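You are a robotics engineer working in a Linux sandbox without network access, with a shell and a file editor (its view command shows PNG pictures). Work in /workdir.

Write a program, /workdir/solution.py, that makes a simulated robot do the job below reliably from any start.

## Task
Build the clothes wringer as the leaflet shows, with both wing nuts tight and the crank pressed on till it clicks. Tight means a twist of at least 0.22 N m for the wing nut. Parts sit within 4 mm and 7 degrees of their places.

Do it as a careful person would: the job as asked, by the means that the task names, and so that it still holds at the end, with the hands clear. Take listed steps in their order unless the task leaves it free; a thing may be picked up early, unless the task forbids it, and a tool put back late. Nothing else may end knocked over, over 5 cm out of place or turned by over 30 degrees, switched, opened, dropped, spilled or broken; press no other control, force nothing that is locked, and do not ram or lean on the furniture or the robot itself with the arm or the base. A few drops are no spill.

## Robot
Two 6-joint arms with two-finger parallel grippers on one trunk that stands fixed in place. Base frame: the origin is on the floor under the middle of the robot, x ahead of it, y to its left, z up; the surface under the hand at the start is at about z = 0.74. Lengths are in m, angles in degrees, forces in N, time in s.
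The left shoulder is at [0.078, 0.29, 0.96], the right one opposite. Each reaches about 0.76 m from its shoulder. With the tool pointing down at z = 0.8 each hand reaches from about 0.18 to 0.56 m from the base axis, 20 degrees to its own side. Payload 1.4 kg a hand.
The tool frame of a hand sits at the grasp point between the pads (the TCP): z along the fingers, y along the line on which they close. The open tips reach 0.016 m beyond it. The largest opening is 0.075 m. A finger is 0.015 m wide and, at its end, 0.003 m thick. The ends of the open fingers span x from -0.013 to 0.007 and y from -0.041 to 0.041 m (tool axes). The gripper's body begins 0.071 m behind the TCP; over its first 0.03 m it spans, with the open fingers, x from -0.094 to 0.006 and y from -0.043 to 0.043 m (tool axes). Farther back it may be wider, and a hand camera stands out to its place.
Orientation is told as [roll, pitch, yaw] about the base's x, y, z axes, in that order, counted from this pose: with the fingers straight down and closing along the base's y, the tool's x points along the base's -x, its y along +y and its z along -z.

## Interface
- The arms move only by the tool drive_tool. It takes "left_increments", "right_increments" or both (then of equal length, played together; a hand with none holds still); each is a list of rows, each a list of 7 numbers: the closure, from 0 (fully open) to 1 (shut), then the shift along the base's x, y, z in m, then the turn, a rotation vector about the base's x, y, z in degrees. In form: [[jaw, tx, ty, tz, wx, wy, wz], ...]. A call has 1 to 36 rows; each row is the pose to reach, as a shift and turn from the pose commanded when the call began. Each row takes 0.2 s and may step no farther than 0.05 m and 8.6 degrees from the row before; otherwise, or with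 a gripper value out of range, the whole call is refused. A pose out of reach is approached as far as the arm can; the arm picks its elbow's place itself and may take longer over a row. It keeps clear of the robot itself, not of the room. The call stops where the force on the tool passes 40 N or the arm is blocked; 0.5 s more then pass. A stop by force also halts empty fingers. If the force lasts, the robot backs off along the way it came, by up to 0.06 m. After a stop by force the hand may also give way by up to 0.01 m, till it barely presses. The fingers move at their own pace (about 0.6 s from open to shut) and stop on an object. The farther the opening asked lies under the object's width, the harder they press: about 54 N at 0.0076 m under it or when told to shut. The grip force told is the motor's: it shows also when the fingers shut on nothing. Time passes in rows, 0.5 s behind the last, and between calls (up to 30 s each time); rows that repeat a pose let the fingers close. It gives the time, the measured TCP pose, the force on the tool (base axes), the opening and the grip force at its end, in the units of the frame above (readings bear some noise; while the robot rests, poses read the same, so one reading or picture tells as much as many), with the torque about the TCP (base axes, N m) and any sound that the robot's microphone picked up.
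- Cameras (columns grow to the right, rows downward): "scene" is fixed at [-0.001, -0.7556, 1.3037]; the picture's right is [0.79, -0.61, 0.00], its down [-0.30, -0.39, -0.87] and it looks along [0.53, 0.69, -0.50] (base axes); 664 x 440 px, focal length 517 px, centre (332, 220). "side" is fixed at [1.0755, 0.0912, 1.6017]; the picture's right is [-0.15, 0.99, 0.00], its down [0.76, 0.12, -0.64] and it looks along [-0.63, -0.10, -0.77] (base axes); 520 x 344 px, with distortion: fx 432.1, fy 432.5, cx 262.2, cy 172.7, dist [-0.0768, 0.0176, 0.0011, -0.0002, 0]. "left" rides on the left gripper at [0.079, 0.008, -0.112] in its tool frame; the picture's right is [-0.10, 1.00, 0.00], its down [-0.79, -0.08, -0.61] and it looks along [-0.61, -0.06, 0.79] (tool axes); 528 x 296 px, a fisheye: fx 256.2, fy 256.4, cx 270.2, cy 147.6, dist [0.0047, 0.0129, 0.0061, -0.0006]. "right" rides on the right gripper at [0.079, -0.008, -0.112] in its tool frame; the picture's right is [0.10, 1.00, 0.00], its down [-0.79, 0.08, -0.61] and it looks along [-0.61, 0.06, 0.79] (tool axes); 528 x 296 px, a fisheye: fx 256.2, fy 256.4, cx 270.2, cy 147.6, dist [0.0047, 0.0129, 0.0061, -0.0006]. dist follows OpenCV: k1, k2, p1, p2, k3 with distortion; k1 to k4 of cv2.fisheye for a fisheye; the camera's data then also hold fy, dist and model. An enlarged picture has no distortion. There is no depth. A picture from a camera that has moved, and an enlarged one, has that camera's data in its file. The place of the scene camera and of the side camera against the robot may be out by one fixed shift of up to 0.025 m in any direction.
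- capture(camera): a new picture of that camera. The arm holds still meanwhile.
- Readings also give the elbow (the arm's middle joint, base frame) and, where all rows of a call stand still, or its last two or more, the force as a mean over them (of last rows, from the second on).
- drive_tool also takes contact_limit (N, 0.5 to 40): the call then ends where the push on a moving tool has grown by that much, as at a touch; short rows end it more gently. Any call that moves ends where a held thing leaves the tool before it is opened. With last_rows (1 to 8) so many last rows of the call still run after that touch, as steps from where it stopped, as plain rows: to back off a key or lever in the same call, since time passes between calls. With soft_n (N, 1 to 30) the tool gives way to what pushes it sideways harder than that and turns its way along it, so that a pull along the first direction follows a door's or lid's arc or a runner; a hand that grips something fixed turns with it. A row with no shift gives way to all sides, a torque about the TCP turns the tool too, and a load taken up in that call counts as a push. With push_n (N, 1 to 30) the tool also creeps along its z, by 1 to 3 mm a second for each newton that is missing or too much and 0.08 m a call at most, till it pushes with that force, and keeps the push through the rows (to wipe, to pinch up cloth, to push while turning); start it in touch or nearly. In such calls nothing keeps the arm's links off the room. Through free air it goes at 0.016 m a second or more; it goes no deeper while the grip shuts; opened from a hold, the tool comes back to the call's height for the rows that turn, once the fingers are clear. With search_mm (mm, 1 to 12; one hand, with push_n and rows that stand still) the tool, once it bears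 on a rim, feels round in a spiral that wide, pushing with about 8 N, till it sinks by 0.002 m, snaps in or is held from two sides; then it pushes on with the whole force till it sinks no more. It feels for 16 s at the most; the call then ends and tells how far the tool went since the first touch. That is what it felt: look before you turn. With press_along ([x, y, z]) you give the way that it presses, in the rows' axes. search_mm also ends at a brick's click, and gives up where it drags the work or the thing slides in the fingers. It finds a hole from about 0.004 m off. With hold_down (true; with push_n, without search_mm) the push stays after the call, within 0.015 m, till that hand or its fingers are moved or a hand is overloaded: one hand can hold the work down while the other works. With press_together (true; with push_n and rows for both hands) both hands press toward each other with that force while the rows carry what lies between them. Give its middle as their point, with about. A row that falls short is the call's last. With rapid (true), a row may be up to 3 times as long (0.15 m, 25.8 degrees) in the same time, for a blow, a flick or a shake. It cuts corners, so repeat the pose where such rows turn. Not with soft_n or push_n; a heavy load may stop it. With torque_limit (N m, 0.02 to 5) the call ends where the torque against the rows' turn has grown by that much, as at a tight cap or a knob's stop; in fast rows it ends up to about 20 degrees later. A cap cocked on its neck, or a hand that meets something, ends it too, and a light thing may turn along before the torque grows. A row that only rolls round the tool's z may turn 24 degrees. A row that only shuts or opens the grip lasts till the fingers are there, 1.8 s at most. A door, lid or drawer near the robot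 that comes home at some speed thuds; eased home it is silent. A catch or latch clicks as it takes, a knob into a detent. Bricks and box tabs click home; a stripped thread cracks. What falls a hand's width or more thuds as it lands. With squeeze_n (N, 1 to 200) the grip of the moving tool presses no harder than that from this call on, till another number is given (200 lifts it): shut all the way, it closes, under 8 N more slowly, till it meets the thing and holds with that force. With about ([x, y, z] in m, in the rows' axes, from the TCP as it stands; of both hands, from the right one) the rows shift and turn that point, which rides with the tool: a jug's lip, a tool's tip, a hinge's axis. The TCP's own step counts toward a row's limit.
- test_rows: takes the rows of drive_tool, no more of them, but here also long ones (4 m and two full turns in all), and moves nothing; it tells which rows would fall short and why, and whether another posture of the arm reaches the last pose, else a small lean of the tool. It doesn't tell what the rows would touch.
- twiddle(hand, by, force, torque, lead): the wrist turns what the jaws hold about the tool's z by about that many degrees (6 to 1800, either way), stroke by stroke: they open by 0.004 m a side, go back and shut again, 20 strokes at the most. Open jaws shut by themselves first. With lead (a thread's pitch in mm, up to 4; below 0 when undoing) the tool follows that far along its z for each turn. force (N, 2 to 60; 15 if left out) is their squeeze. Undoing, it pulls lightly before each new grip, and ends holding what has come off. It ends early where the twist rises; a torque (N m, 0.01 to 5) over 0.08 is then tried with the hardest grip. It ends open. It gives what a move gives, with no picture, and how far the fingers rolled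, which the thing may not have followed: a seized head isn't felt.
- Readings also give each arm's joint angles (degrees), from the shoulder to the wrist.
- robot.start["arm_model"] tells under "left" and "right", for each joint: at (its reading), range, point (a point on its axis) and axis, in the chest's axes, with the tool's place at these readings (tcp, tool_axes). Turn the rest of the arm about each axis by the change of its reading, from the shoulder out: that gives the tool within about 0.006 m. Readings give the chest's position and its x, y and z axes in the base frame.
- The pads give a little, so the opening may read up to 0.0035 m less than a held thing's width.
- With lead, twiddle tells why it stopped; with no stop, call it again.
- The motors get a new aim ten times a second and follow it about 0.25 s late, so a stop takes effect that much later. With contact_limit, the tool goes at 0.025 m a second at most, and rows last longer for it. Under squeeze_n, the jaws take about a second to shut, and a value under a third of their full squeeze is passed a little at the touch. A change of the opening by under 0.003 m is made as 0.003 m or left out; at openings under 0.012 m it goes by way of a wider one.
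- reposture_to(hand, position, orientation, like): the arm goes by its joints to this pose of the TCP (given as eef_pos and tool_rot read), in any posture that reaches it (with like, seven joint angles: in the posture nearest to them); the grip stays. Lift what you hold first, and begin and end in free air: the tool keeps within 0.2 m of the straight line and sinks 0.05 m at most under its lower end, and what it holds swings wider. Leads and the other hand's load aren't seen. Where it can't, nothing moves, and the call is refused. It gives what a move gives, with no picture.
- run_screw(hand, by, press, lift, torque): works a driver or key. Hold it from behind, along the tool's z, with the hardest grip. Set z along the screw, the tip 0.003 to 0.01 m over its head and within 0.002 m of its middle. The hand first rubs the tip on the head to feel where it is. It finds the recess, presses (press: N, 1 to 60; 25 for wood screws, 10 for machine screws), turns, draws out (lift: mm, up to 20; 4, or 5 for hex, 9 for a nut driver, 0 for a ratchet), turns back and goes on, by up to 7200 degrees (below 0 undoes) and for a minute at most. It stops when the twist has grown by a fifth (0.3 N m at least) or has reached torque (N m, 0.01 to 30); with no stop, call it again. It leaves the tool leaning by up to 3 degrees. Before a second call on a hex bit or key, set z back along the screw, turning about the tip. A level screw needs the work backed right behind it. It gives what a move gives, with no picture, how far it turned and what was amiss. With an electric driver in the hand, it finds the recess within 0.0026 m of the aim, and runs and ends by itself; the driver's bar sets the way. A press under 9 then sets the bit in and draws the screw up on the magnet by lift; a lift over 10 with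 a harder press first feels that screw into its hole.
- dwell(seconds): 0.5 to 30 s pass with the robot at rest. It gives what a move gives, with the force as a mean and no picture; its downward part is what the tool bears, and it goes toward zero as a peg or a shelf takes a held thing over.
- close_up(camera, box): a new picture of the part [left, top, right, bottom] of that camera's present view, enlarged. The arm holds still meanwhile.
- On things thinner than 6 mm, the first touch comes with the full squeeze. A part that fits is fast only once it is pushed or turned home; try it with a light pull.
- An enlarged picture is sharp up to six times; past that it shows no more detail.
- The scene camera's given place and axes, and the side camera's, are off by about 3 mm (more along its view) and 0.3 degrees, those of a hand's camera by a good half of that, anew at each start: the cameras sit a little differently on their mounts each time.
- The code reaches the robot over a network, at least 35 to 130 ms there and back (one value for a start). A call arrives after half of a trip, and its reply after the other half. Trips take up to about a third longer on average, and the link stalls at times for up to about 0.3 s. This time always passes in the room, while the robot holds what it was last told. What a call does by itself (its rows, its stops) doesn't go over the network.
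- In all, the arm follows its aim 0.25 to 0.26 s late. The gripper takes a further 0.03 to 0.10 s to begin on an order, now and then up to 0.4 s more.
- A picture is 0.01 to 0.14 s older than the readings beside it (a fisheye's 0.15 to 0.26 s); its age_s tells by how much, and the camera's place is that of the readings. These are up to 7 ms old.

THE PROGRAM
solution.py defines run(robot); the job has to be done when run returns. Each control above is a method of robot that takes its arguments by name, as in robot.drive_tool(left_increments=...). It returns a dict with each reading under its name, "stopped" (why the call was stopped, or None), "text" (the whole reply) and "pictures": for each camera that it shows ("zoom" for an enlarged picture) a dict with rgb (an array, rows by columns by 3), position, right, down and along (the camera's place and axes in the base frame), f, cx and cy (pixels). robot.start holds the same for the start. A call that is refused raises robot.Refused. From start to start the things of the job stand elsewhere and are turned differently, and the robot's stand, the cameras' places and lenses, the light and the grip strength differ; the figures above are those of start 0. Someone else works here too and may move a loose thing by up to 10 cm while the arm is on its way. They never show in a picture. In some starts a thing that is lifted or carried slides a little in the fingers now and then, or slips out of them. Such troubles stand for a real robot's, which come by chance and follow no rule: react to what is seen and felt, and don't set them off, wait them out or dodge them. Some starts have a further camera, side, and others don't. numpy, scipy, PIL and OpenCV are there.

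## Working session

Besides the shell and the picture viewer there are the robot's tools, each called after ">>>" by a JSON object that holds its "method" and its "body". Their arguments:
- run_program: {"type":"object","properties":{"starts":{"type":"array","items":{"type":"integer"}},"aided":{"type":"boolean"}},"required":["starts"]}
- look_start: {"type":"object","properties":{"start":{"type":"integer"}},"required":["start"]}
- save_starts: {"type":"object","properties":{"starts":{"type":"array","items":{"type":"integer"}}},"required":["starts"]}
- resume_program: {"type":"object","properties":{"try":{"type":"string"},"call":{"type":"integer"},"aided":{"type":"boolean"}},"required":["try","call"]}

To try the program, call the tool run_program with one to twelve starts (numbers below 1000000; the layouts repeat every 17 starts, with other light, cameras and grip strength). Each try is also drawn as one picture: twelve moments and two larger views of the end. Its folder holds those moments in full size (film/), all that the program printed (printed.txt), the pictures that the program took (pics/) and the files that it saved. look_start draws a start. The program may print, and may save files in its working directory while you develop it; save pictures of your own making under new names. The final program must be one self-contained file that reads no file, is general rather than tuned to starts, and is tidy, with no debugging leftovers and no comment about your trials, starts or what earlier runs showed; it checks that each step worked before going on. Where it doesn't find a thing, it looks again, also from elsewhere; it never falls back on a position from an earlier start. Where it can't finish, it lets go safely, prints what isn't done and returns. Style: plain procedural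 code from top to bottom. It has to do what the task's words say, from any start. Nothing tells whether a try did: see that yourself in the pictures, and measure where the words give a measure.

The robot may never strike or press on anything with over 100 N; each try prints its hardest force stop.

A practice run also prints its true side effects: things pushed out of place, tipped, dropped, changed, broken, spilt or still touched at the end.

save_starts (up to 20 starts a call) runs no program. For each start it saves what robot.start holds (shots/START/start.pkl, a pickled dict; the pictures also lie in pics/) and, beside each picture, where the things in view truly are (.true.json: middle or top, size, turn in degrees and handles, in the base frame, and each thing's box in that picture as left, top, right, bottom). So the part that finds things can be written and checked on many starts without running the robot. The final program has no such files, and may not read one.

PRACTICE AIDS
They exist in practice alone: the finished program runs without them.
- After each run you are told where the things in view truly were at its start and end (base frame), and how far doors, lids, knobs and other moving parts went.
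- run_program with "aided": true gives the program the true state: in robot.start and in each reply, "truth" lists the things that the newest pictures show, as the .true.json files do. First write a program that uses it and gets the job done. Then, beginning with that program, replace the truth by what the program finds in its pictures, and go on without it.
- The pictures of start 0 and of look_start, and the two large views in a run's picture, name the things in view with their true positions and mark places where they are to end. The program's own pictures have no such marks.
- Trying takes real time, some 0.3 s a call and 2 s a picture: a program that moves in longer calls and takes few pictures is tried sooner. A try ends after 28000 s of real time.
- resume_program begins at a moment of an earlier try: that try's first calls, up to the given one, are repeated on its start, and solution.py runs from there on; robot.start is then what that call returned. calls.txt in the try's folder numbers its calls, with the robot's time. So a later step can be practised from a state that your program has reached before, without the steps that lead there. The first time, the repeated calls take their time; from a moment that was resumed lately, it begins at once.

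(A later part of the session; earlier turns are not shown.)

```bash
cd /workdir; cat src/85_handling.py src/95_job.py
```

```text
# ---------------------------------------------------------------- taking and passing on

def middle_of(thing):
    return apply(place_of(thing), thing.model.centre)


def in_fingers(thing):
    return thing.holder in cell.arms and thing.holder.width > max(thing.width - 5 * MM, 0.6 * MM)


def lose(thing, why):
    """Gives up on a part's pose, to look for the part anew, unless a hand still has it."""
    if not in_fingers(thing):
        forget(thing)
    raise RuntimeError(f'the {thing.kind} {why}')


def likeness(view, thing, model, place):
    screens = bodies_of(other for other in cell.things if other is not thing)
    fit = register(view, (model, place), middle_of(thing), spread_of(4 * MM, 3), screens, 2)
    return fit.count * (fit.score - 0.2)


def find_spin(view, thing):
    """Gives a spring the coil whose spin about its axis fits its close views best."""
    thing.spins += [likeness(view, thing, coil, thing.pose) for coil in COILS]
    thing.model = COILS[np.argmax(2 * thing.spins + np.roll(thing.spins, 1) + np.roll(thing.spins, -1))]


def find_side(view, thing):
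    """Finds out on which wing a nut rests, or which way up a bottom bearing is; these look much alike."""
    turns = [turn(Z, 38), turn(Z, -38)] if thing.kind == 'wing nut' else [about(pose(thing.model.centre), turn(X, 180))]
    place = max((thing.pose @ motion for motion in turns), key=lambda place: likeness(view, thing, thing.model, place))
    if likeness(view, thing, thing.model, place) > likeness(view, thing, thing.model, thing.pose) + 5:
        thing.pose = place


def look_at_grip(arm, thing):
    """Looks at the part where the fingers are, or are going. Tells whether it is there."""
    if thing.kind in SMALL_PARTS:
        view = snap(arm, middle_of(thing), 0.05)
    else:
        view = snap(arm, apply(true_pose(arm), 0.02 * Z), 0.08 if thing.kind == 'crank' else 0.2)
    if thing.kind == 'spring' and thing.holder is None:
        find_spin(view, thing)
    if thing.kind in ('wing nut', 'bottom bearing') and thing.holder is None:
        find_side(view, thing)
    return observe(view, thing)


def open_jaws(arm, tool, width):
    """Opens the jaws beyond a width, as far as they would have room at a pose."""
    def room(opening):
        return clearance(gripper(opening), tool[None], surroundings(arm))[0]

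    opening = width + 2 * SLACK + MM
    while opening < width + 0.022 and room(opening + 3 * MM) > min(2.5 * MM, room(opening) + 0.5 * MM):
        opening += 3 * MM
    set_jaws(arm, opening)


def way_in(arm, tool):
    """The shift, in tool axes, from which the open hand best comes to a pose: in its fingers' plane, with most room."""
    up = unit(tool[2, :3] * (1, 0, 1))
    shifts = [length * way for length in (0.07, 0.05) for way in (-Z, unit(up - Z), up)]
    merits = []
    for shift in shifts:
        postures = postures_for(arm, tool @ pose(np.outer((1, 0.75, 0.5, 0.25), shift)))
        room = np.minimum(room_along(arm, postures), (0.01, 0.007, 0.004, 0.003))
        merits.append(room.sum() + MM * min(leeway(postures).min() - 2, 0) - 0.3 * MM * len(merits))
    return shifts[np.argmax(merits)]


def take(arm, thing, grip):
    """Brings the open hand to a grip on a part, looking at the part on the way, and shuts it.

    It stops short if the part turns out to lie so differently that the grip has to be chosen anew. Tells whether it took it.
    """
    def tool(share):
        return place_of(thing) @ grip.poses[0] @ pose(share * back)

    width, back = grip.widths[0], -Z
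    arm.tried.append(tool(0))
    open_jaws(arm, tool(0), width)
    back = way_in(arm, tool(0))
    travel(arm, tool(1))
    if thing.holder in cell.arms:
        take_up(thing, 1.5 * MM, 1)
    else:
        take_up(thing, 4 * MM, 3 if thing.kind in SMALL_PARTS else (0.5, 0.5, 1.5))
    for share, pace, leave in ((0.028 / np.linalg.norm(back), 0.012, 0.02), (0, 0.007, 0.012), (0, 0.007, 0.006)):
        aimed = tool(0)
        if not look_at_grip(arm, thing) and not hidden_from(arm, thing):
            draw_back(arm)
            lose(thing, 'is not where it was')
        length, angle = gap(tool(0), aimed)
        if length > leave or angle > 800 * leave:
            draw_back(arm)
            return False
        if gap(true_pose(arm), tool(share))[0] > 1.5 * MM:
            glide(arm, tool(share), pace=pace)
    shift, spin = difference(inverse(tool(0)) @ true_pose(arm), np.eye(4))
    set_jaws(arm, 0)
    if not width - 4.5 * MM < arm.width < width + 3 * MM or arm.width < 0.6 * MM:
        found = arm.width
        let_go(arm, found)
        lose(thing, f'was missed by the fingers, which shut to {found / MM:.0f} mm')
    thing.holder, thing.width, thing.borne = arm, width, 0.0
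    thing.pose = thing.as_taken = inverse(grip.poses[0] @ pose(shift * (1, 0, 1), rot(spin * Y)))
    return True


def let_go(arm, width):
    """Opens the jaws and draws back. Jaws that have shut on nothing stay shut, or they might spread inside something."""
    if width > 0.6 * MM:
        open_jaws(arm, true_pose(arm), width)
    draw_back(arm)
    if room_along(arm, [arm.joints])[0] < 4 * MM:
        draw_back(arm)


def draw_back(arm):
    """Draws the hand back in its fingers' plane, by the roomiest of some straight ways, until it is clear.

    The wrist may rise on the way, where the robot's platform is behind it.
    """
    tool = true_pose(arm)
    back, options, steps = -tool[:3, 2], [], np.arange(1, 13)
    ways = np.array([back, unit(Z + back), Z, unit(Z - X), unit(back - X), -X])
    ways -= np.outer(ways @ tool[:3, 1], tool[:3, 1])
    for way in unit(ways[np.linalg.norm(ways, axis=1) > 0.6]):
        for rising in (0, 1.2, 2.5):
            run = moved(tool, np.outer(0.008 * steps, way), np.outer(rising * steps, np.cross(back, Z)))
            postures = postures_for(arm, run)
            room = room_along(arm, postures) + 3 * MM * (leeway(postures) - 1).clip(None, 0)
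            for count in steps[2:]:
                tightness = ((room[:count] - 5 * MM).clip(None, 0) ** 2).sum() / MM
                options.append((tightness + 8 * max(0.013 - room[count - 1], 0) + 2 * MM * count + 0.015 * rising, run[count - 1]))
    glide(arm, min(options, key=lambda option: option[0])[1], pace=0.008)


def hidden_from(arm, thing):
    """Whether the fingers and other things hide most of a part from the hand's camera."""
    screens = bodies_of(other for other in cell.things if other is not thing) + cell.fixtures + arm_bodies(arm)[:2]
    return screened(screens, eye_of(arm), apply(place_of(thing), thing.model.points[::5])).mean() > 0.45


def check_hold(arm, thing):
    """Makes sure that the part is in the hand, and measures how it sits there. One that can't be made out is laid down."""
    if not in_fingers(thing):
        lose(thing, 'has slipped out of the fingers')
    cell.subject = thing
    for thing.pose, scale in ((thing.pose, 1), (thing.pose, 4), (thing.as_taken, 2)):
        set_doubt(SUBJECT_ERRORS, scale ** 2 * spread_of((1.5 * MM, 0.5 * MM, 1.5 * MM), (1, 4, 1), thing.pose[:3, :3].T))
        if hidden_from(arm, thing) or look_at_grip(arm, thing):
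            return
    put_away(arm, thing)
    lose(thing, 'is not seen in the hand')


def pick_up(arm, thing, grip):
    park(other_arm(arm))
    if take(arm, thing, grip):
        thing.borne, thing.home = WEIGHTS.get(thing.kind, 0.0), place_of(thing)
        glide(arm, shifted(true_pose(arm), 0.04 * Z), pace=0.012)
        check_hold(arm, thing)


def set_down(arm, thing, place):
    """Sets a small part down so that it touches the board before the jaws open."""
    sinking = apply(place, thing.model.corners)[:, 2].min() - cell.table - BOARD + 1.5 * MM
    park(other_arm(arm))
    travel(arm, shifted(place @ inverse(thing.pose), 0.02 * Z))
    check_hold(arm, thing)
    glide(arm, shifted(place @ inverse(thing.pose), -sinking * Z), pace=0.005)
    thing.pose, thing.holder = place, None
    let_go(arm, thing.width)
    thing.pose = resting(thing.kind, rot(Z, yaw_of(place)), place[:, 3], cell.table + BOARD)


def put_away(arm, thing, elsewhere=False):
    """Lays a held part down where it was taken from, or else as it hangs at the nearest free spot of the table.

    Elsewhere means turned and nearer to the arm, so that other grips come into reach.
    """
    movers, tool = gripper(arm.width + 0.02) + [(thing.model, thing.pose)], true_pose(arm)
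    level = tool[2, 3] - height_of(movers, tool[None])[0] + cell.table + BOARD + 3 * MM
    spots = block(np.arange(0.3, 0.52, 0.04), np.arange(-0.56, 0.6, 0.04), (level,))
    tools = np.vstack([pose(spots, rotation) for rotation in turned([tool[:3, :3]], -90, 91, 30)])
    tools = tools[leeway(postures_for(arm, tools)) > 3]
    tools = tools[clearance(movers, tools, surroundings(arm), 0.02) > 0.015]
    homes = shifted(thing.home @ symmetries(thing.kind), MM * Z)
    costs = costs_at(arm, grip_on(thing), homes, obstacles_for(thing), cell.table)[0]
    homes = homes[likely(costs, 2 * (thing.home[2, 3] < cell.table + 0.06 and not elsewhere))] @ inverse(thing.pose)
    if elsewhere:
        tool = moved(tool, (arm.foot - tool[:3, 3]) / 4, -90 * arm.side * Z)
    for goal in [*homes, *sorted(tools, key=lambda goal: np.dot(gap(goal, tool), (1, 0.002)))[:5]]:
        postures = route(arm, goal, 400)
        if postures is not None:
            travel(arm, goal, postures)
            hand_over(thing, None)
            return let_go(arm, thing.width)
    raise RuntimeError(f'there is no place to lay the {thing.kind} down')


def pass_on(arm, thing, place, grip):
    taker, width = other_arm(arm), thing.width
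    park(taker)
    travel(arm, place @ inverse(thing.pose))
    check_hold(arm, thing)
    if take(taker, thing, grip):
        thing.borne = WEIGHTS.get(thing.kind, 0.0)
        drive(taker, [taker.command])
        let_go(arm, width)
        park(arm)
        check_hold(taker, thing)


def carry_on(thing, seat):
    """Takes a held part one step nearer to its seat: into it, to the other hand, or down for a better grip."""
    arm, grip = thing.holder, grip_on(thing)
    (direct,), (seat.goal,), (seat.height,) = seat_costs(arm, thing, grip, seat)
    if direct > 6:
        onward = onward_costs(thing, seat)
        (staged,), stage = ways_by_stage(arm, thing, grip, onward)
        (passed,), meeting, takes = ways_by_hand(arm, thing, grip, onward)
        if passed < min(direct - 2, staged):
            return pass_on(arm, thing, meeting[0], takes[0])
        if staged < direct - 2:
            return set_down(arm, thing, stage[0])
    if direct == np.inf:
        return put_away(arm, thing, thing.kind in SMALL_PARTS)
    return insert(arm, thing, seat)


# ---------------------------------------------------------------- the job

MOST_TROUBLES = 7
MOST_STEPS = 30


def held_things():
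    return [thing for arm in cell.arms for thing in held_by(arm)]


def look_for(seat):
    """Searches the table for a missing part. If it isn't there, it may be in its seat after all, which is checked next."""
    search(seat.kind)
    if lacking(seat.kind):
        seat.part, seat.troubles = make_thing(seat.kind, seat.goal, cell.frame), seat.troubles + 3
        cell.things.append(seat.part)
        raise RuntimeError(f'a {seat.kind} is missing')


def advance(seat):
    """Takes the next step toward filling a seat."""
    if seat.part is not None:
        if seat.kind == 'wing nut':
            tighten(seat)
        if seat.kind == 'crank':
            press_crank(seat)
        seat.done = True
    elif held_things():
        carry_on(held_things()[0], seat)
    elif lacking(seat.kind):
        look_for(seat)
    else:
        if seat.kind == 'crank':
            find_shaft(seat)
        loose = [thing for thing in held_by(None) if thing.kind == seat.kind]
        on_frame = [thing for thing in loose if middle_of(thing)[2] > cell.table + 0.06]
        pick_up(*choose_pick(on_frame or loose, seat))


def recover(seat):
    """After a trouble, finds out how things stand. A part that keeps giving trouble is laid down, to be taken anew."""
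    for arm in cell.arms:
        relax(arm)
        for thing in held_by(arm):
            check_hold(arm, thing)
            if seat.troubles % 3 == 0:
                put_away(arm, thing)
        if not held_by(arm) and room_along(arm, [arm.joints])[0] < 0.01:
            let_go(arm, arm.width)
    regain_frame()
    if seat.part is not None:
        check_seat(seat, [])


def fill(seat):
    """Fills a seat step by step, and goes on from where things are if a step goes wrong."""
    step = advance
    for arm in cell.arms:
        arm.tried = []
    for _ in range(MOST_STEPS):
        try:
            step(seat)
            step = advance
        except cell.mishaps as trouble:
            print(f'{seat.kind}: {trouble}')
            seat.troubles, step = seat.troubles + 1, recover
        if seat.done or seat.troubles > MOST_TROUBLES:
            break
    if not seat.done:
        raise RuntimeError(f'the {seat.kind} could not be fitted')


def clear_hand(arm):
    relax(arm)
    for thing in held_by(arm):
        put_away(arm, thing)
    park(arm)


def run(robot):
    set_up(robot)
    cell.seats = leaflet_seats()
    try:
        find_frame()
        survey()
        for seat in cell.seats:
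            fill(seat)
    except cell.mishaps as trouble:
        print(f'Giving up: {trouble}')
    for arm in cell.arms:
        try:
            clear_hand(arm)
        except cell.mishaps as trouble:
            print(f'The {arm.name} hand is not clear: {trouble}')
    undone = [seat.kind for seat in cell.seats if not seat.done]
    print('Not done: ' + ', '.join(undone) if undone else 'The wringer is built.')
```

```bash
cd /workdir; cat src/90_fitting.py src/89_crank.py
```

```text
# ---------------------------------------------------------------- fitting parts into their seats

FASTENERS = {'wing nut': 7 * MM, 'crank': 10 * MM}
OVER_BEARINGS = 26 * MM


def site_points(seat, level):
    """The seat's sites with the part at that distance from its place."""
    return apply(cell.frame.pose, apply(seat.place, seat.sites) - level * seat.way)


def across(seat, vectors):
    """The two components, in the frame's axes, that lie across the seat's way."""
    return np.delete(vectors, np.abs(seat.way).argmax(), axis=-1)


def vagueness(seat, spread):
    """How large a spread of a site's place is against the seat's aim, and along the way against 2 mm."""
    axes = cell.frame.pose[:3, :3]
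    sizes = np.sqrt(np.diag(axes.T @ spread[:3, :3] @ axes))
    return max(*across(seat, sizes) / seat.aim, sizes @ np.abs(seat.way) / (2 * MM))


def vantages(arm, thing, seat, level):
    """For near and far looks at a part before its seat: the point looked at, the distances, the sides and their costs.

    A look costs the more, the less it would tell of how the part lies to its seat, and if it has been tried.
    """
    points, screens = site_points(seat, level), arm_bodies(other_arm(arm))
    sides = np.array(2 * directions((22, 40, 60, 78), 180 - arm.side * np.arange(-60, 121, 15)))
    far = np.arange(len(sides)) >= len(sides) / 2
    distances = 0.22 + 0.07 * far + 0.4 * np.ptp(points[:, 1])
    eyes = points.mean(0) + distances[:, None] * sides
    costs = sum((10 * (np.linalg.norm(eyes - eye, axis=1) < 0.12) for eye in seat.eyes), 3.0 * far)
    for point in points:
        belief = inverse(doubt_against_frame(thing, point) + spread_of(0.7 * MM, 0.3))
        for number, eye in enumerate(eyes):
            blur = sum(blur_from(eye, point, body, screens) for body in (cell.frame, thing))
            costs[number] += 25 * np.log(vagueness(seat, inverse(belief + inverse(blur)))) / len(points)
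    return points.mean(0), distances, sides, costs


def post_camera(arm, seat, looks, avoid=()):
    """Brings a hand's camera to the best of the looks that it can reach. Tells whether there was one."""
    posted = look_from(arm, *looks, avoid)
    seat.eyes += [eye_of(arm)] * posted
    return posted


def post_watcher(arm, thing, seat, level):
    """Has the other hand watch the held part and the frame, out of the working hand's way. Tells whether it sees the frame."""
    watcher, last, seen = other_arm(arm), part_at(seat, seat.height) @ inverse(thing.pose), set()
    tools = [last, last @ pose(-0.06 * Z), shifted(last, 0.06 * Z)]
    if thing.kind == 'wing nut':
        tools += [about(cell.frame.pose @ seat.place, turn(Z, -angle)) @ last for angle in (STROKE / 2, STROKE)]
    avoid = [body for tool in tools for body in arm_bodies(arm, tool, 0.06)]
    for enough in (1.3, 1.8, np.inf):
        if not post_camera(watcher, seat, vantages(watcher, thing, seat, level), avoid):
            break
        seen = measure([watcher], thing, seat, level, 0.2) | measure([watcher], thing, seat, level)
        if len(seen) == 2 and all(vagueness(seat, doubt_against_frame(thing, point)) < enough for point in site_points(seat, level)):
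            break
    return 'frame' in seen


def measure(cameras, thing, seat, level, radius=0.06):
    """Looks at the frame and the part at the seat's sites. Returns the kinds of those that were seen."""
    points = site_points(seat, level)
    seen = set()
    for camera in cameras:
        screens = bodies_of([cell.frame]) + [body for arm in cell.arms for body in arm_bodies(arm)[:3]]
        shown = [point for point in points if in_lens(camera, point)[1]
                 and screened(screens, eye_of(camera), point + block((-15, 15), (-15, 15), (5, 20)) * MM).mean() < 0.8]
        close = shown and radius < 0.1 and seat.kind != 'drip pan'
        for point, reach in [(point, radius) for point in shown] if close else [(points.mean(0), 0.2)]:
            view = snap(camera, point, reach)
            framed = observe(view, cell.frame, 6)
            seen |= {'frame'} if framed else set()
            seen |= {thing.kind} if observe(view, thing, bold=framed or thing.holder is not other_arm(camera)) else set()
    return seen


def part_at(seat, level):
    """The pose that is aimed at for the part at that distance from its place."""
    return cell.frame.pose @ shifted(seat.goal, seat.aside - level * seat.way)


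def offsets(thing, seat, level):
    """How far the part's sites lie from where they are aimed at for a level, in the frame's axes."""
    symmetry = min(symmetries(thing.kind), key=lambda symmetry: gap(seat.place @ symmetry, seat.goal)[1])
    sites = apply(inverse(symmetry), seat.sites)
    return (apply(place_of(thing), sites) - apply(part_at(seat, level), sites)) @ cell.frame.pose[:3, :3]


def level_of(thing, seat):
    """How far the part's hindmost site has still to go."""
    return (-offsets(thing, seat, 0) @ seat.way).max()


def line_up(arm, thing, seat, cameras, level):
    for attempt in range(6):
        tool = part_at(seat, level) @ inverse(thing.pose)
        if clearance(gripper(arm.width), tool[None], obstacles_for(thing))[0] < -MM:
            raise RuntimeError(f'the {thing.kind} has shifted in the fingers')
        settle(arm, tool, cell.frame.pose[:3, :3] @ seat.way)
        if attempt > 1 and gap(true_pose(arm), tool)[0] > 7 * MM:
            raise RuntimeError(f'something holds the {thing.kind} back')
        if thing.kind not in measure(cameras, thing, seat, level):
            check_hold(arm, thing)
        if (np.abs(across(seat, offsets(thing, seat, level))) < seat.aim).all():
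            break


def rub(arm, thing, seat, radius):
    """Leads a plank round a small circle while it bears lightly on its pins, so that its holes drop over them."""
    tool = part_at(seat, min(seat.mouth - 5 * MM, level_of(thing, seat) - 4 * MM)) @ inverse(thing.pose)
    circle = [shifted(tool, radius * rot(Z, angle) @ X) for angle in range(0, 420, 30)]
    work(arm, circle + [tool] * 2, 0.002)


def ease_in(arm, thing, seat, cameras, level):
    """Moves the part on to a level, a large one with more pushes if it lags. Tells whether its guides have taken it."""
    way, taken = cell.frame.pose[:3, :3] @ seat.way, max(seat.mouth - 4 * MM, level + 2 * MM)
    for push in range(4 if thing.kind in PLANKS else 1 + (thing.kind in LARGE_PARTS and thing.kind != 'crank')):
        if thing.kind in PLANKS and push and level_of(thing, seat) > seat.mouth - 4 * MM:
            rub(arm, thing, seat, (0.5 + 1.5 * push) * MM)
            work(arm, [part_at(seat, level) @ inverse(thing.pose)] * 2, 0.002)
        else:
            drive(arm, [shifted(arm.command, (level_of(thing, seat) - level) * way)] * 3, 0.002)
        measure(cameras, thing, seat, level)
        if level_of(thing, seat) < min(taken, level + (2 + 3 * (push > 0)) * MM):
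            break
    if thing.kind == 'drip pan':
        return level_of(thing, seat) < seat.mouth and (np.abs(across(seat, offsets(thing, seat, level).mean(0))) < seat.aim).all()
    if thing.kind == 'wing nut':
        return start_thread(arm, seat, part_at(seat, seat.height) @ inverse(thing.pose))
    if thing.kind == 'crank':
        return slide_on(arm, thing, seat, cameras)
    return level_of(thing, seat) < taken


def slide_on(arm, crank, seat, cameras):
    """Pushes the held crank lightly along the shaft. Tells whether it got so far that it will hang there."""
    for force in (1.5, 3, 4.5, 6):
        if level_of(crank, seat) < seat.height:
            break
        arm.thrusts = [(crank.pose[:3, 3], force * cell.frame.pose[:3, 1])]
        drive(arm, [arm.command] * 3, 0.003)
        measure(cameras, crank, seat, seat.height)
    relax(arm)
    return level_of(crank, seat) < seat.height + 3 * MM


def lower(arm, distance):
    """Lowers a held part between its guides in short stretches, until it has gone so far or sticks."""
    start = true_pose(arm)
    for depth in np.linspace(0, distance, int(distance / 0.02) + 2)[1:]:
        target = shifted(start, -depth * Z)
        if work(arm, [target] * 2, 0.007) or gap(true_pose(arm), target)[0] > 0.008:
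            return relax(arm)


def insert(arm, thing, seat):
    """Lines the held part up before its seat, eases it in as far as the height of its release and lets go.

    If it lands on its guides instead, it is lifted and tried again, aimed a little aside and watched from elsewhere.
    """
    def tool(level):
        return part_at(seat, level) @ inverse(thing.pose)

    park(other_arm(arm))
    seat.aside, hover, entered = np.zeros(3), seat.mouth + 4 * MM, max(seat.height, seat.mouth - 0.01)
    arm.tried.append(tool(seat.height))
    travel(arm, tool(hover + 0.014))
    check_hold(arm, thing)
    seen = measure([arm], thing, seat, hover + 0.014)
    cameras = [arm] + [other_arm(arm)] * post_watcher(arm, thing, seat, hover + 0.014)
    if 'frame' not in seen and len(cameras) < 2:
        raise RuntimeError('the frame is not seen where it was')
    for attempt in range(5):
        line_up(arm, thing, seat, cameras, hover)
        if ease_in(arm, thing, seat, cameras, entered):
            break
        miss = offsets(thing, seat, hover).mean(0) * (1 - np.abs(seat.way))
        if thing.kind != 'drip pan':
            seat.aside = rot(seat.way, 120) @ seat.aside if attempt else -seat.aim.mean() * unit(miss)
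        glide(arm, shifted(true_pose(arm), -0.015 * cell.frame.pose[:3, :3] @ seat.way), pace=0.005)
        check_hold(arm, thing)
        if attempt % 2 == (thing.kind not in PLANKS):
            cameras = [arm] + [other_arm(arm)] * post_watcher(arm, thing, seat, level_of(thing, seat))
    else:
        raise RuntimeError(f'the {thing.kind} does not go in')
    seat.aside = np.zeros(3)
    if 'roller' in thing.kind:
        lower(arm, level_of(thing, seat) - OVER_BEARINGS - 0.014)
        line_up(arm, thing, seat, cameras, OVER_BEARINGS)
        entered = OVER_BEARINGS
    if seat.height < entered and thing.kind != 'crank':
        lower(arm, np.clip(level_of(thing, seat), entered - 5 * MM, entered + 3 * MM) - seat.height)
    if thing.borne > 2:
        thing.borne = 0.0
        limit_sag(arm)
        drive(arm, [arm.command] * 2, 0.004)
    hand_over(thing, cell.frame)
    if thing.kind in FASTENERS:
        seat.goal = pose(seat.place[:3, 3], thing.pose[:3, :3])
    else:
        thing.pose = seat.goal = min(seat.place @ symmetries(thing.kind), key=lambda place: gap(place, seat.goal)[1])
    seat.part = thing
    let_go(arm, thing.width)
    check_seat(seat, cameras)


def sits(seat, cameras):
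    """Whether the cameras show the part in its seat; a fastener need only be started."""
    thing, rest = seat.part, FASTENERS.get(seat.kind, 0)
    thing.pose = shifted(seat.goal, -rest / 2 * seat.way)
    doubt = 1.5 * MM + np.abs(seat.way) * rest / 3
    if thing.kind == 'wing nut':
        seen = any([look_at_nut(camera, thing, doubt) for camera in cameras])
    else:
        take_up(thing, doubt, 1.5)
        seen = thing.kind in measure(cameras, thing, seat, rest / 2)
    upright = 'roller' in thing.kind or rest or abs(thing.pose[2, 2]) > np.cos(np.radians(6))
    shift = apply(thing.pose, thing.model.centre) - apply(seat.goal, thing.model.centre) if not rest else offsets(thing, seat, 0)[0]
    return (seen and upright and -3 * MM < level_of(thing, seat) < rest + 2.5 * MM
            and np.linalg.norm(across(seat, shift)) < (3 if thing.kind == 'drip pan' else 3.8) * MM
            and np.abs(across(seat, offsets(thing, seat, 0))).max() < 6 * MM)


def find_stray(thing, seat, views):
    """Gives a part the pose in which it has stuck in its guides, or in which a plank has come to lie by its pins.

    Tells whether there is such a pose.
    """
    def evidence(level):
        thing.pose = shifted(seat.goal, -level * seat.way)
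        take_up(thing, 4 * MM, min(8, 0.4 / thing.model.size))
        return sum(fit_in(view, thing, cell.doubt).evidence for view in views)

    if thing.kind not in PLANKS:
        evidence(max(np.arange(0, seat.mouth + 0.012, 0.008), key=evidence))
        return True
    known, middle = parts_known(but=thing), apply(cell.frame.pose, seat.place[:3, 3])
    rotations = [cell.frame.pose[:3, :3] @ rot(Z, yaw) @ rot(X, tilt) @ rot(Y, lean)
                 for yaw, tilt, lean in block((-4, 0, 4), (-3, 0, 3), range(-54, 55, 18))]
    finds = [weigh(led_by(view, views), thing.kind, place, known) for view in views for level in middle[2] + np.array([0, 0.012])
             for place in candidates(view, thing.kind, rotations, level, middle[:2] - 0.05, middle[:2] + 0.05, known, 4)]
    best = max(finds, key=lambda find: find.evidence)
    thing.pose = inverse(cell.frame.pose) @ best.place
    take_up(thing, MM, 1)
    return best.evidence > 30


def check_seat(seat, cameras):
    """Makes sure that the part sits, if need be by looks from elsewhere. If it doesn't, it is a loose part again."""
    if cameras and sits(seat, cameras):
        return
    thing, views = seat.part, []
    arm = cell.arms[int(seat.place[1, 3] < 0)]
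    for arm in (arm, arm, other_arm(arm)):
        thing.pose = shifted(seat.goal, -seat.mouth * seat.way)
        park(other_arm(arm))
        thing.pose = seat.goal
        take_up(thing, 4 * MM, 2)
        looks = vantages(arm, thing, seat, 0)
        thing.pose = shifted(seat.goal, -seat.mouth * seat.way)
        if post_camera(arm, seat, looks):
            views.append(snap(arm, site_points(seat, seat.mouth / 2).mean(0), thing.model.size + seat.mouth / 2 + 0.03))
            observe(views[-1], cell.frame, 6)
            if sits(seat, [arm]):
                return
    seat.part = None
    if not (views and find_stray(thing, seat, views) and sum(observe(view, thing, 8) for view in views)):
        lose(thing, 'is not in its seat')
    hand_over(thing, None)
    raise RuntimeError(f'the {thing.kind} sits amiss')


# ---------------------------------------------------------------- pressing the crank on
# The right hand's shut fingertips push on the crank's hub while the left hand's hold the frame against them.

FINGERTIPS = np.array([3, 0, 16]) * MM
HUB_BACK = -5.7 * MM * Y
CHEEK = np.array([0, 134.7, 50]) * MM


def find_shaft(seat):
    """Moves the crank's seat onto the grey roller's axis, which has some play in the frame."""
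    arm, roller = cell.arms[1], next(thing for thing in cell.things if thing.kind == 'grey roller')
    park(other_arm(arm))
    roller.pose = pose(89.2 * MM * Z)
    take_up(roller, np.array([1.5, 2.5, 0.7]) * MM, (0.2, 0.01, 0.5))
    tip = in_frame(0, -0.155, 0.09)
    for leans, bearings in (((30, 40, 20), (260, 240, 220)), ((70, 60, 50), (220, 200, 240))):
        if look_from(arm, tip, 0.2, directions(leans, bearings)):
            view = snap(arm, tip, 0.06)
            observe(view, cell.frame, 6)
            observe(view, roller)
    seat.place[[0, 2], 3] = apply(roller.pose, -0.168 * Y)[[0, 2]]
    cell.sounds = ''


def push_pose(arm, point, force):
    """The tool pose, as nearly in line with the force as reach and room allow, with which to push on a point."""
    tools = np.array([tool_pose(point, tilt, yaw_of(cell.frame.pose) - arm.side * yaw, roll) @ pose(-FINGERTIPS)
                      for tilt in range(40, 91, 5) for yaw in range(30, 101, 5) for roll in range(-180, 180, 15)])
    joints = postures_for(arm, tools)
    room = np.minimum.reduce([leeway(joints), leeway(joints + yielding(arm, joints, point, force)),
                              leeway(postures_for(arm, shifted(tools, -0.03 * unit(force))))])
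    merits = 40 * tools[:, :3, 2] @ unit(force) - 30 / room.clip(0.1)
    for index in np.argsort(-merits)[:(room > 3).sum()]:
        if room_along(arm, postures_for(arm, shifted(tools[[index]], -0.015 * unit(force))), 0)[0] > 0.009:
            return tools[index]
    raise RuntimeError(f'the {arm.name} hand has no room to push')


def touch(arm, thing, spot, force):
    """Sets the shut fingertips on a spot of the frame or the subject, ready to push with up to that force."""
    def tool(away):
        return pose(apply(place_of(thing), spot) - away * unit(force), rotation) @ pose(-FINGERTIPS)

    set_jaws(arm, 0)
    rotation = push_pose(arm, apply(place_of(thing), spot), force)[:3, :3]
    travel(arm, tool(0.025))
    for away in (0.012, 0.007, 0.007, 0.007):
        view = snap(arm, apply(place_of(thing), spot), 0.07)
        seen = observe(view, cell.frame, 6)
        if not (seen if thing is cell.frame else observe(view, thing)):
            raise RuntimeError(f'the {thing.kind} is not seen before the fingertips')
        if gap(true_pose(arm), tool(0.007))[0] < 2 * MM:
            break
        settle(arm, tool(away), unit(force), 0.006)
    work(arm, [tool(0)], 0.004)


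def push(arm, force):
    arm.thrusts = [(FINGERTIPS, force)]
    return drive(arm, [arm.command] * 3, 0.008)


def clicked():
    return 'snap' in cell.sounds or 'click' in cell.sounds


def press_crank(seat):
    left, right = cell.arms
    way = cell.frame.pose[:3, 1]
    if not clicked():
        touch(left, cell.frame, CHEEK, -16 * way)
        take_up(seat.part, 1.5 * MM, 3)
        touch(right, seat.part, HUB_BACK, 30 * way)
        for arm, force in [(left, -6), (left, -12)] + [(right, force) for force in range(3, 34, 3)]:
            if push(arm, force * way) or clicked() or np.linalg.norm(arm.force) > 33:
                break
        for arm in (right, left):
            relax(arm)
            glide(arm, shifted(true_pose(arm), 0.03 * arm.side * way), pace=0.008)
    if not clicked():
        raise RuntimeError('the crank did not click')
```

```bash
cd /workdir; cat src/75_grips.py src/80_seats.py
```

```text
# ---------------------------------------------------------------- choosing grips
# A grip is the tool's pose in the part's frame. Grips and the postures that they ask for are given
# costs, which grow as reach, room or hold get scarce and are infinite where these are lacking.

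PAD_SPOT, TIP_SPOT = np.array([(-1, 0, 7), (1.5, 0, 11.5)]) * MM
PAD = np.array([(x, 0, z) for z in np.arange(15, -10, -2) for x in np.arange(5.5, 0.9 * (z - 16), -2)]) * MM
SLACK = 3 * MM
STROKE = 80
NUT_TILTS = [shifted(turn(X, tilt), 5.4 * MM * Z) for tilt in (30, -30)]


def pinches(kind):
    """The ways to pinch a part, in mm: the closing axis, the width, the points between the pads and a cost."""
    spokes = [rot(Y, angle) @ X for angle in range(0, 180, 15)]
    if 'bearing' in kind:
        height = {'bottom bearing': 20, 'tall bearing': 45, 'pinned bearing': 18}[kind]
        levels = [level for level in (3, 8, 14, 22, 31, 37, 42) if level <= height] + [height - 2] * (height < 25)
        return [(Y, 27, block((-11, -4, 4, 11), (0,), levels), 0), (X, 37.8, block((0,), (-11.6, 11.6), levels[::2]), 2)]
    if 'roller' in kind:
        return [(spoke, 44, block((0,), (-20, 0, 20), (0,)) + out * np.cross(spoke, Y), 0) for spoke in spokes for out in (-4, 4)]
    if kind == 'spring':
        return [(rot(X, 90) @ spoke, 16.6, block((0,), (0,), (4, 10, 20.6, 26.6)), 0) for spoke in spokes]
    if kind in PLANKS:
        width, thickness = (56, 12) if kind == 'bridge' else (46, 10)
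        inward, middle = width / 2 - 13, (thickness / 2,)
        return [(X, width, block((0,), (-132, -120, -90, -60, -30, 0, 30, 60, 90, 120, 132), (thickness - 3,)), 0),
                (Z, thickness, block((-inward, inward), (-80, -40, 0, 40, 80), middle), 0),
                (Z, thickness, block((-17, -13, 13, 17), (-131, -125, 125, 131), middle), 0)]
    if kind == 'wing nut':
        return [(X, 35.5, block((0,), (0,), (10.5, 13, 16)), 1.5), (Y, 4, block((-13.5, 13.5), (0,), (15, 18)), 0),
                (Y, 15.6, block((0,), (0,), (6, 9)), 0.5), (Z, 11, block((-1, 1), (-5.5, 5.5), (5.5,)), 0)]
    if kind == 'crank':
        return ([(spoke, 21.2, block((0,), (-28, -40), (-54.5,)), spoke[0] ** 2) for spoke in spokes]
                + [(spoke, 21.4, block((0,), (4, 9), (0,)), 0) for spoke in spokes[::2]]
                + [(Y, 5.7, block((0,), (-2.8,), (-22, -30)), 0), (X, 21, block((0,), (-2.8,), (-18, -30)), 0)])
    return [(X, 0.8, block((-49.6, 49.6), (-60, -40, -20, 0, 20, 40, 60), (13, 16)), 0)]


@cache
def grips_of(kind):
    """All grips on a kind of part, with their widths and costs. The fingers shouldn't hide a nut from the hand's camera."""
    model = MODELS[kind]
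    solid = make_model([corners / MM for corners in model.pieces], 1.2 if kind == 'wing nut' else 9)
    rows = []
    for axis, width, points, cost in pinches(kind):
        first = unit(np.cross(axis, Y if abs(axis[1]) < 0.5 and kind != 'spring' else Z))
        rotations = [rot(axis, angle) @ np.column_stack([np.cross(side * axis, first), side * axis, first])
                     for side in (1, -1) for angle in range(0, 360, 10)]
        spots = [PAD_SPOT] + (kind in ('wing nut', 'spring')) * [TIP_SPOT]
        poses = np.array([pose(point * MM - rotation @ spot, rotation) for spot in spots for point in points for rotation in rotations])
        touch = np.minimum(*(distances(solid, apply(poses, PAD + side * (width / 2 - 0.4) * MM * Y), MM) < 0.3 * MM
                             for side in (1, -1)))
        area = 4 * touch.sum(1) + 1e-9
        middle = apply(inverse(poses), model.centre[None])[:, 0] - 4 * touch @ PAD / area[:, None]
        costs = cost + 50 / area + (np.linalg.norm(middle, axis=1) / (0.02 if 'roller' in kind else 0.08)) ** 2
        if kind == 'wing nut':
            points = apply(inverse(poses), model.points[::20]).reshape(-1, 3)
            unseen = screened(gripper(width * MM)[:2], cell.arms[0].mount[:3, 3] * (1, 0, 1), points).reshape(len(poses), -1)
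            costs += 12 * (unseen.mean(1) - 0.3).clip(0)
        free = clearance(gripper(width * MM + 2 * SLACK), poses, [(solid, np.eye(4))], SLACK) > SLACK - MM
        free &= clearance(gripper(width * MM + 3 * MM)[:2], poses, [(solid, np.eye(4))], SLACK) > 1.3 * MM
        rows += [(place, width * MM, cost) for place, cost, good in zip(poses, costs, free & (area > 25)) if good]
    return SimpleNamespace(**dict(zip(('poses', 'widths', 'costs'), map(np.array, zip(*rows)))))


def some_of(grips, index):
    return SimpleNamespace(poses=grips.poses[index], widths=grips.widths[index], costs=grips.costs[index])


def grip_on(thing):
    """The present grip on a held part, as a set of one."""
    return SimpleNamespace(poses=inverse(thing.pose)[None], widths=np.array([thing.width]), costs=np.zeros(1))


def symmetries(kind):
    """The motions that leave a part the same as far as its use goes."""
    if kind in ('crank', 'grey roller'):
        ends = [np.eye(4)]
    else:
        ends = [np.eye(4), turn(X if kind == 'spring' else Z, 180)]
    if 'roller' in kind or kind == 'spring':
        spins = [turn(Z if kind == 'spring' else Y, angle) for angle in range(0, 360, 15)]
    elif kind == 'wing nut':
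        spins = [turn(Z, angle) for angle in range(0, 180, 10)]
    else:
        spins = [np.eye(4), turn(X, 180)] if kind == 'tall bearing' else [np.eye(4)]
    middle = pose(MODELS[kind].centre * Z * (kind != 'crank'))
    return np.array([middle @ end @ spin @ inverse(middle) for end in ends for spin in spins])


def reach_costs(arm, tools, motions=()):
    """What it costs the arm to reach the tool poses, and these after each of the motions."""
    room = np.min([leeway(postures_for(arm, motion @ tools)) for motion in [np.eye(4), *motions]], axis=0)
    return np.where(room > 2, 8 / (room.clip(2) + 1), np.inf)


def room_costs(tools, widths, obstacles, floor):
    """What the gripper's nearness to the obstacles and the floor costs, with its jaws a little wider than the widths."""
    _, some, back = np.unique(np.column_stack([np.round(tools.reshape(-1, 16), 4) + 0.0, widths]), axis=0,
                              return_index=True, return_inverse=True)
    tools, widths, room = tools[some], widths[some], np.zeros(len(some))
    for width in np.unique(widths):
        index = np.flatnonzero(widths == width)
        parts = gripper(width + 2 * SLACK)
        room[index] = np.minimum(2 * (height_of(parts[:2], tools[index]) - floor) + MM,
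                                 (height_of(parts[2:], tools[index]) - cell.table - BOARD) / 2)
        for movers, share, least in ((parts[:2], 1, 0), (parts[2:], 0.5, 4 * MM), (gripper(width)[:2], 1, 0)):
            index = index[room[index] > 0]
            room[index] = np.minimum(room[index], share * (clearance(movers, tools[index], obstacles, 8 * MM / share + least) - least))
    return np.where(room > 0, 6 * MM / (room.clip(0) + MM), np.inf)[back.ravel()]


def costs_at(arm, grips, places, obstacles, floor, motions=(), extra=0.0):
    """The costs of the grips (rows) on a part at each of the places (columns).

    Without motions to make there, the hand comes along its own axis and leaves upward. Poses that were tried in vain cost more.
    """
    tools = (places[None] @ grips.poses[:, None]).reshape(-1, 4, 4)
    costs = reach_costs(arm, tools, motions or (pose(-0.045 * tools[:, :3, 2]), pose(0.04 * Z)))
    costs += (extra + np.zeros((len(grips.poses), len(places)))).ravel()
    index = np.flatnonzero(costs < np.inf)
    costs[index] += room_costs(tools[index], np.repeat(grips.widths, len(places))[index], obstacles, floor)
    index = np.flatnonzero(costs < costs.min(initial=np.inf) + 12)
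    links = link_poses(arm, postures_for(arm, tools[index]))
    room = np.minimum(clearance([(WRIST, np.eye(4))], links[4], obstacles), room_over_stand(links) - MM)
    costs[index] += np.interp(room, (0, 2 * MM, 0.012), (1e6, 3, 0))
    costs[costs > 1e3] = np.inf
    for tried in arm.tried:
        costs[index] += 2 * (np.linalg.norm((tools[index] - tried)[:, :3] * (1, 1, 1, 15), axis=(1, 2)) < 0.6)
    return costs.reshape(len(grips.poses), len(places))


def obstacles_for(thing):
    return bodies_of(other for other in cell.things if other is not thing and other.holder not in cell.arms) + cell.fixtures


def floor_under(model, place):
    return np.clip(apply(place, model.corners)[:, 2].min(), cell.table, cell.table + BOARD)


def pick_costs(arm, thing, grips):
    """The robot's platform shouldn't hide the part from the hand's camera.

    A nut that rests on one wing would flip over if it were squeezed by its wings' ends.
    """
    place = place_of(thing)
    flips = (thing.kind == 'wing nut' and abs(place[2, 0]) > 0.18) & (grips.widths > 0.03)
    eyes = apply(place @ grips.poses, [arm.mount[:3, 3] - 0.03 * Z])[:, 0]
    costs = np.where(flips, np.inf, grips.costs) + 5 * hidden(STAND, apply(place, thing.model.centre) - 0.015 * X, eyes)
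    return costs + costs_at(arm, grips, place[None], obstacles_for(thing), floor_under(thing.model, place))[:, 0]


def seat_costs(arm, thing, grips, seat):
    """For each grip, the least cost of bringing the part to its seat, its pose there and the height at which to let go.

    A nut's cost is the highest along its first stroke.
    """
    options = [(seat.place @ lean @ symmetry, cost, height) for lean, cost, height in seat.releases for symmetry in symmetries(thing.kind)]
    goals, extras, heights = map(np.array, zip(*options))
    costs = np.full((len(grips.poses), len(options)), np.inf)
    way = cell.frame.pose[:3, :3] @ seat.way
    for height in np.unique(heights):
        columns = np.flatnonzero(heights == height)
        rows = np.flatnonzero(costs.min(1) > extras[columns].min() + 2)
        costs[np.ix_(rows, columns)] = costs_at(
            arm, some_of(grips, rows), shifted(cell.frame.pose @ goals[columns], -height * way), obstacles_for(thing),
            cell.table, [pose(-way * (seat.mouth + 0.015 - height))], extras[columns])
    if thing.kind == 'wing nut':
        costs = np.max([np.roll(costs, angle // 10, axis=1) for angle in range(0, STROKE + 1, 10)], axis=0)
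    return costs.min(1), goals[costs.argmin(1)], heights[costs.argmin(1)]


def likely(costs, count):
    """The indices of up to so many of the cheaper entries, varied but with the very cheapest."""
    order = np.argsort(costs)
    order = order[costs[order] < min(costs.min() + 3, 1e3)]
    return order[np.unique((np.linspace(0, 1, count) ** 1.5 * (len(order) - 1)).astype(int))] if len(order) else order


def stages(thing):
    """The poses in which a small part can be set down with most room: on the parts board, a nut also where large parts lay."""
    grid = block((-33, -15, 5, 30), range(-135, 140, 15), (0,)) * MM
    spots = [apply(other.home, y * Y) for other in held_by(cell.frame) for y in (-0.06, 0.06)
             if thing.kind == 'wing nut' and other.kind in ('drip pan', 'cream roller')]
    count = 4 + len(spots)
    spots += [spot for other in cell.things if other.kind == 'parts board' for spot in apply(other.pose, grid)]
    if thing.kind not in SMALL_PARTS or not spots:
        return np.zeros((0, 4, 4))
    spots, places = np.array(spots) * (1, 1, 0) + (cell.table + 0.018) * Z, []
    room = np.min([distances(model, apply(inverse(place), spots), 0.05) for model, place in parts_known(but=thing)], axis=0)
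    for _ in range(count):
        spot = spots[room.argmax()]
        places += [resting(thing.kind, rest, spot, cell.table + BOARD) for rest in turned([UPRIGHT], 0, 360, 30) if room.max() > 0.028]
        room[np.linalg.norm(spots - spot, axis=1) < 0.08] = 0
    return np.array(places).reshape(-1, 4, 4)


def meeting_places(thing):
    """The poses in free air in which a part can go from one hand to the other."""
    rolls = range(0, 360, 45) if thing.kind == 'crank' or thing.kind in SMALL_PARTS else (0, 45, -45)
    places = np.array([pose(point, rotation) @ pose(-thing.model.centre)
                       for point in block((0.3, 0.38), (-0.1, 0, 0.1), (cell.table + 0.15, cell.table + 0.27))
                       for rotation in turned([rot(Y, roll) for roll in rolls], 0, 360, 30)])
    return places[clearance([(thing.model, np.eye(4))], places, obstacles_for(thing), 0.04) > 0.035]


def onward_costs(thing, seat):
    """For each arm, what each grip on the part costs from when it is taken until the part is in its seat.

    An arm that can't reach the seat of a large part may still hold the part while the other takes a better grip.
    """
    grips = grips_of(thing.kind)
    onward = {arm.name: grips.costs + seat_costs(arm, thing, grips, seat)[0] for arm in cell.arms}
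    for arm in cell.arms:
        if thing.kind in LARGE_PARTS and onward[arm.name].min() == np.inf:
            index = likely(grips.costs, 40)
            onward[arm.name][index] = grips.costs[index] + ways_by_hand(arm, thing, some_of(grips, index), onward)[0]
    return onward


def ways_by_stage(arm, thing, grips, onward):
    """For each grip, the least cost of setting the part down and taking it anew, and where to do so.

    A nut may be let go tilted, for it falls onto its foot.
    """
    places, obstacles, floor = stages(thing), obstacles_for(thing), cell.table + BOARD
    after = np.full(len(places), np.inf)
    for taker in cell.arms if len(places) else ():
        index = likely(onward[taker.name], 150)
        costs = costs_at(taker, some_of(grips_of(thing.kind), index), places, obstacles, floor)
        after = np.vstack([after, costs + onward[taker.name][index, None]]).min(0)
    if not (after < np.inf).any():
        return np.full(len(grips.poses), np.inf), None
    if thing.kind == 'wing nut':
        places = np.vstack([places] + [places @ tilt for tilt in NUT_TILTS])
        after = np.r_[after, after + 1, after + 1]
    costs = costs_at(arm, grips, places, obstacles, floor, extra=after + 2.5)
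    return costs.min(1), places[costs.argmin(1)]


def ways_by_hand(arm, thing, grips, onward):
    """For each grip, the least cost of passing the part to the other hand, where to do so and that hand's grip."""
    taker, places, obstacles = other_arm(arm), meeting_places(thing), obstacles_for(thing)
    index = likely(onward[taker.name], 60)
    if not len(index):
        return np.full(len(grips.poses), np.inf), None, None
    takes = some_of(grips_of(thing.kind), index)
    given = costs_at(arm, grips, places, obstacles, cell.table + 0.02, extra=5 * (places[:, 2, 3] - cell.table))
    taken = costs_at(taker, takes, places, obstacles, cell.table + 0.02) + onward[taker.name][index, None]
    costs, choices = [], []
    for grip, width, give in zip(grips.poses, grips.widths, given):
        giver = [(model, grip @ pose(-back * Z) @ offset) for model, offset in gripper(width + 0.012) for back in (0, 0.035)]
        room = np.min([clearance(gripper(takes.widths.max() + 0.016), takes.poses @ pose(-back * Z), giver, 0.03)
                       for back in (0, 0.025, 0.05)], axis=0)
        total = give + taken + np.where(room > 5 * MM, 0.03 / room.clip(MM), np.inf)[:, None]
        for _ in range(8):
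            j, k = np.unravel_index(total.argmin(), total.shape)
            if total[j, k] == np.inf or arms_pass(arm, places[k] @ grip, places[k] @ takes.poses[j]):
                break
            total[np.linalg.norm(takes.poses[:, :3, :3] - takes.poses[j, :3, :3], axis=(1, 2)) < 0.5, k] = np.inf
        else:
            total[j, k] = np.inf
        costs.append(total[j, k] + (1 if thing.kind in LARGE_PARTS else 5))
        choices.append((j, k))
    return np.array(costs), places[[k for _, k in choices]], [some_of(takes, [j]) for j, _ in choices]


def arms_pass(arm, tool, other_tool):
    """Whether the wrists and forearms stay clear while the other hand comes along its axis to its pose."""
    ours = arm_bodies(arm, tool, 0.03)
    for back in (0, 0.05):
        theirs = arm_bodies(other_arm(arm), other_tool @ pose(-back * Z), 0.03)
        if min(clearance(a[4:], np.eye(4)[None], b, 0.03)[0] for a, b in ((ours, theirs), (theirs, ours))) < 0.023:
            return False
    return True


def choose_pick(things, seat):
    """The arm, the part and the grip with which the seat is filled at the least cost."""
    options = []
    for thing in things:
        grips, onward = grips_of(thing.kind), onward_costs(thing, seat)
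        for arm in cell.arms:
            picks = pick_costs(arm, thing, grips)
            total = picks + onward[arm.name] - grips.costs
            index = likely(picks, 150)
            if len(index) and total.min() > picks.min() + 6:
                total[index] = np.minimum(total[index], picks[index] + ways_by_stage(arm, thing, some_of(grips, index), onward)[0])
            index = likely(picks, 30)
            if len(index) and total.min() > picks.min() + (5 if thing.kind in LARGE_PARTS else 14):
                total[index] = np.minimum(total[index], picks[index] + ways_by_hand(arm, thing, some_of(grips, index), onward)[0])
            total = np.minimum(total, picks + 100)
            options.append((total.min(), thing, arm, total.argmin()))
    cost, thing, arm, index = min(options, key=lambda option: option[0])
    if cost == np.inf:
        lose(thing, 'is out of reach where it seems to lie')
    return arm, thing, some_of(grips, [index])


# ---------------------------------------------------------------- where the parts belong, in the frame's axes

def make_seat(kind, point, mouth, heights, cost=0.0, way=-Z, sites=((0, 0, 0),), aim=(1.2, 0.5)):
    """A part's place, given in mm. Coming along the way, the part meets its guides at the mouth's distance from there.

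    It may be let go at the heights, each mm of which has a cost; a release is (lean, cost, height). The sites are the points of the part that
    have to be brought within the aim, across and along the rollers.
    """
    releases = [(np.eye(4), cost * height, height * MM) for height in heights]
    place = pose(np.array(point) * MM)
    return SimpleNamespace(kind=kind, place=place, goal=place.copy(), mouth=mouth * MM, way=way, releases=releases,
                           sites=np.array(sites) * MM, aim=np.array(aim) * MM, part=None, done=False, troubles=0, eyes=[])


def pan_seat():
    seat = make_seat('drip pan', (0, 0, 12.5), 5, (1,), sites=((-50, 95, 0), (-50, -95, 0)), aim=(1.8, 1.8))
    seat.releases += [(about(pose(-0.05 * X), turn(Y, -lean)), lean / 10, MM) for lean in (10, 20, 30)]
    return seat


def board_seat(x):
    seat = make_seat('feed board', (x, 0, 97), 14.5, (1, 4, 7, 9), 0.2, sites=((0, 126, 0), (0, -126, 0)), aim=(1, 1))
    seat.releases += [(turn(Y, side * lean), cost, height * MM) for side in (1, -1)
                      for lean, height, cost in ((6, 4, 2.5), (6, 7, 3.5), (6, 9, 5), (12, 7, 7.5), (12, 9, 10))]
    return seat


def leaflet_seats():
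    """The seats in the order of the leaflet's steps."""
    ends = (126, -126)
    holes = [(0, y, 0) for y in ends]
    return [
        pan_seat(),
        *(make_seat('bottom bearing', (0, y, 70), 115, range(17, 100, 10), 0.05) for y in ends),
        make_seat('grey roller', (0, 0, 89.2), 108, (1,), sites=holes, aim=(3, 1.5)),
        *(make_seat('tall bearing', (0, y, 90), 95, range(1, 72, 10), 0.05) for y in ends),
        make_seat('cream roller', (0, 0, 134.2), 63, (1,), sites=holes, aim=(3, 1.5)),
        *(make_seat('pinned bearing', (0, y, 135), 50, (12, 18, 24, 30, 36), 0.05) for y in ends),
        *(make_seat('spring', (0, y, 153), 14, (2, 5, 8, 10), 0.2, aim=(1, 1)) for y in ends),
        make_seat('bridge', (0, 0, 185), 21, (1, 5, 9), 0.2, sites=((-20.7, 126, 0), (20.7, -126, 0)), aim=(0.7, 0.7)),
        *(make_seat('wing nut', (-20.7 * np.sign(y), y, 198), 8, (3.5,), aim=(0.7, 0.7)) for y in ends),
        board_seat(56.5),
        board_seat(-56.5),
        make_seat('crank', (0, -168, 89.2), 23, (6,), way=Y, sites=((0, 18, 0),), aim=(0.8, 0.8)),
    ]
```

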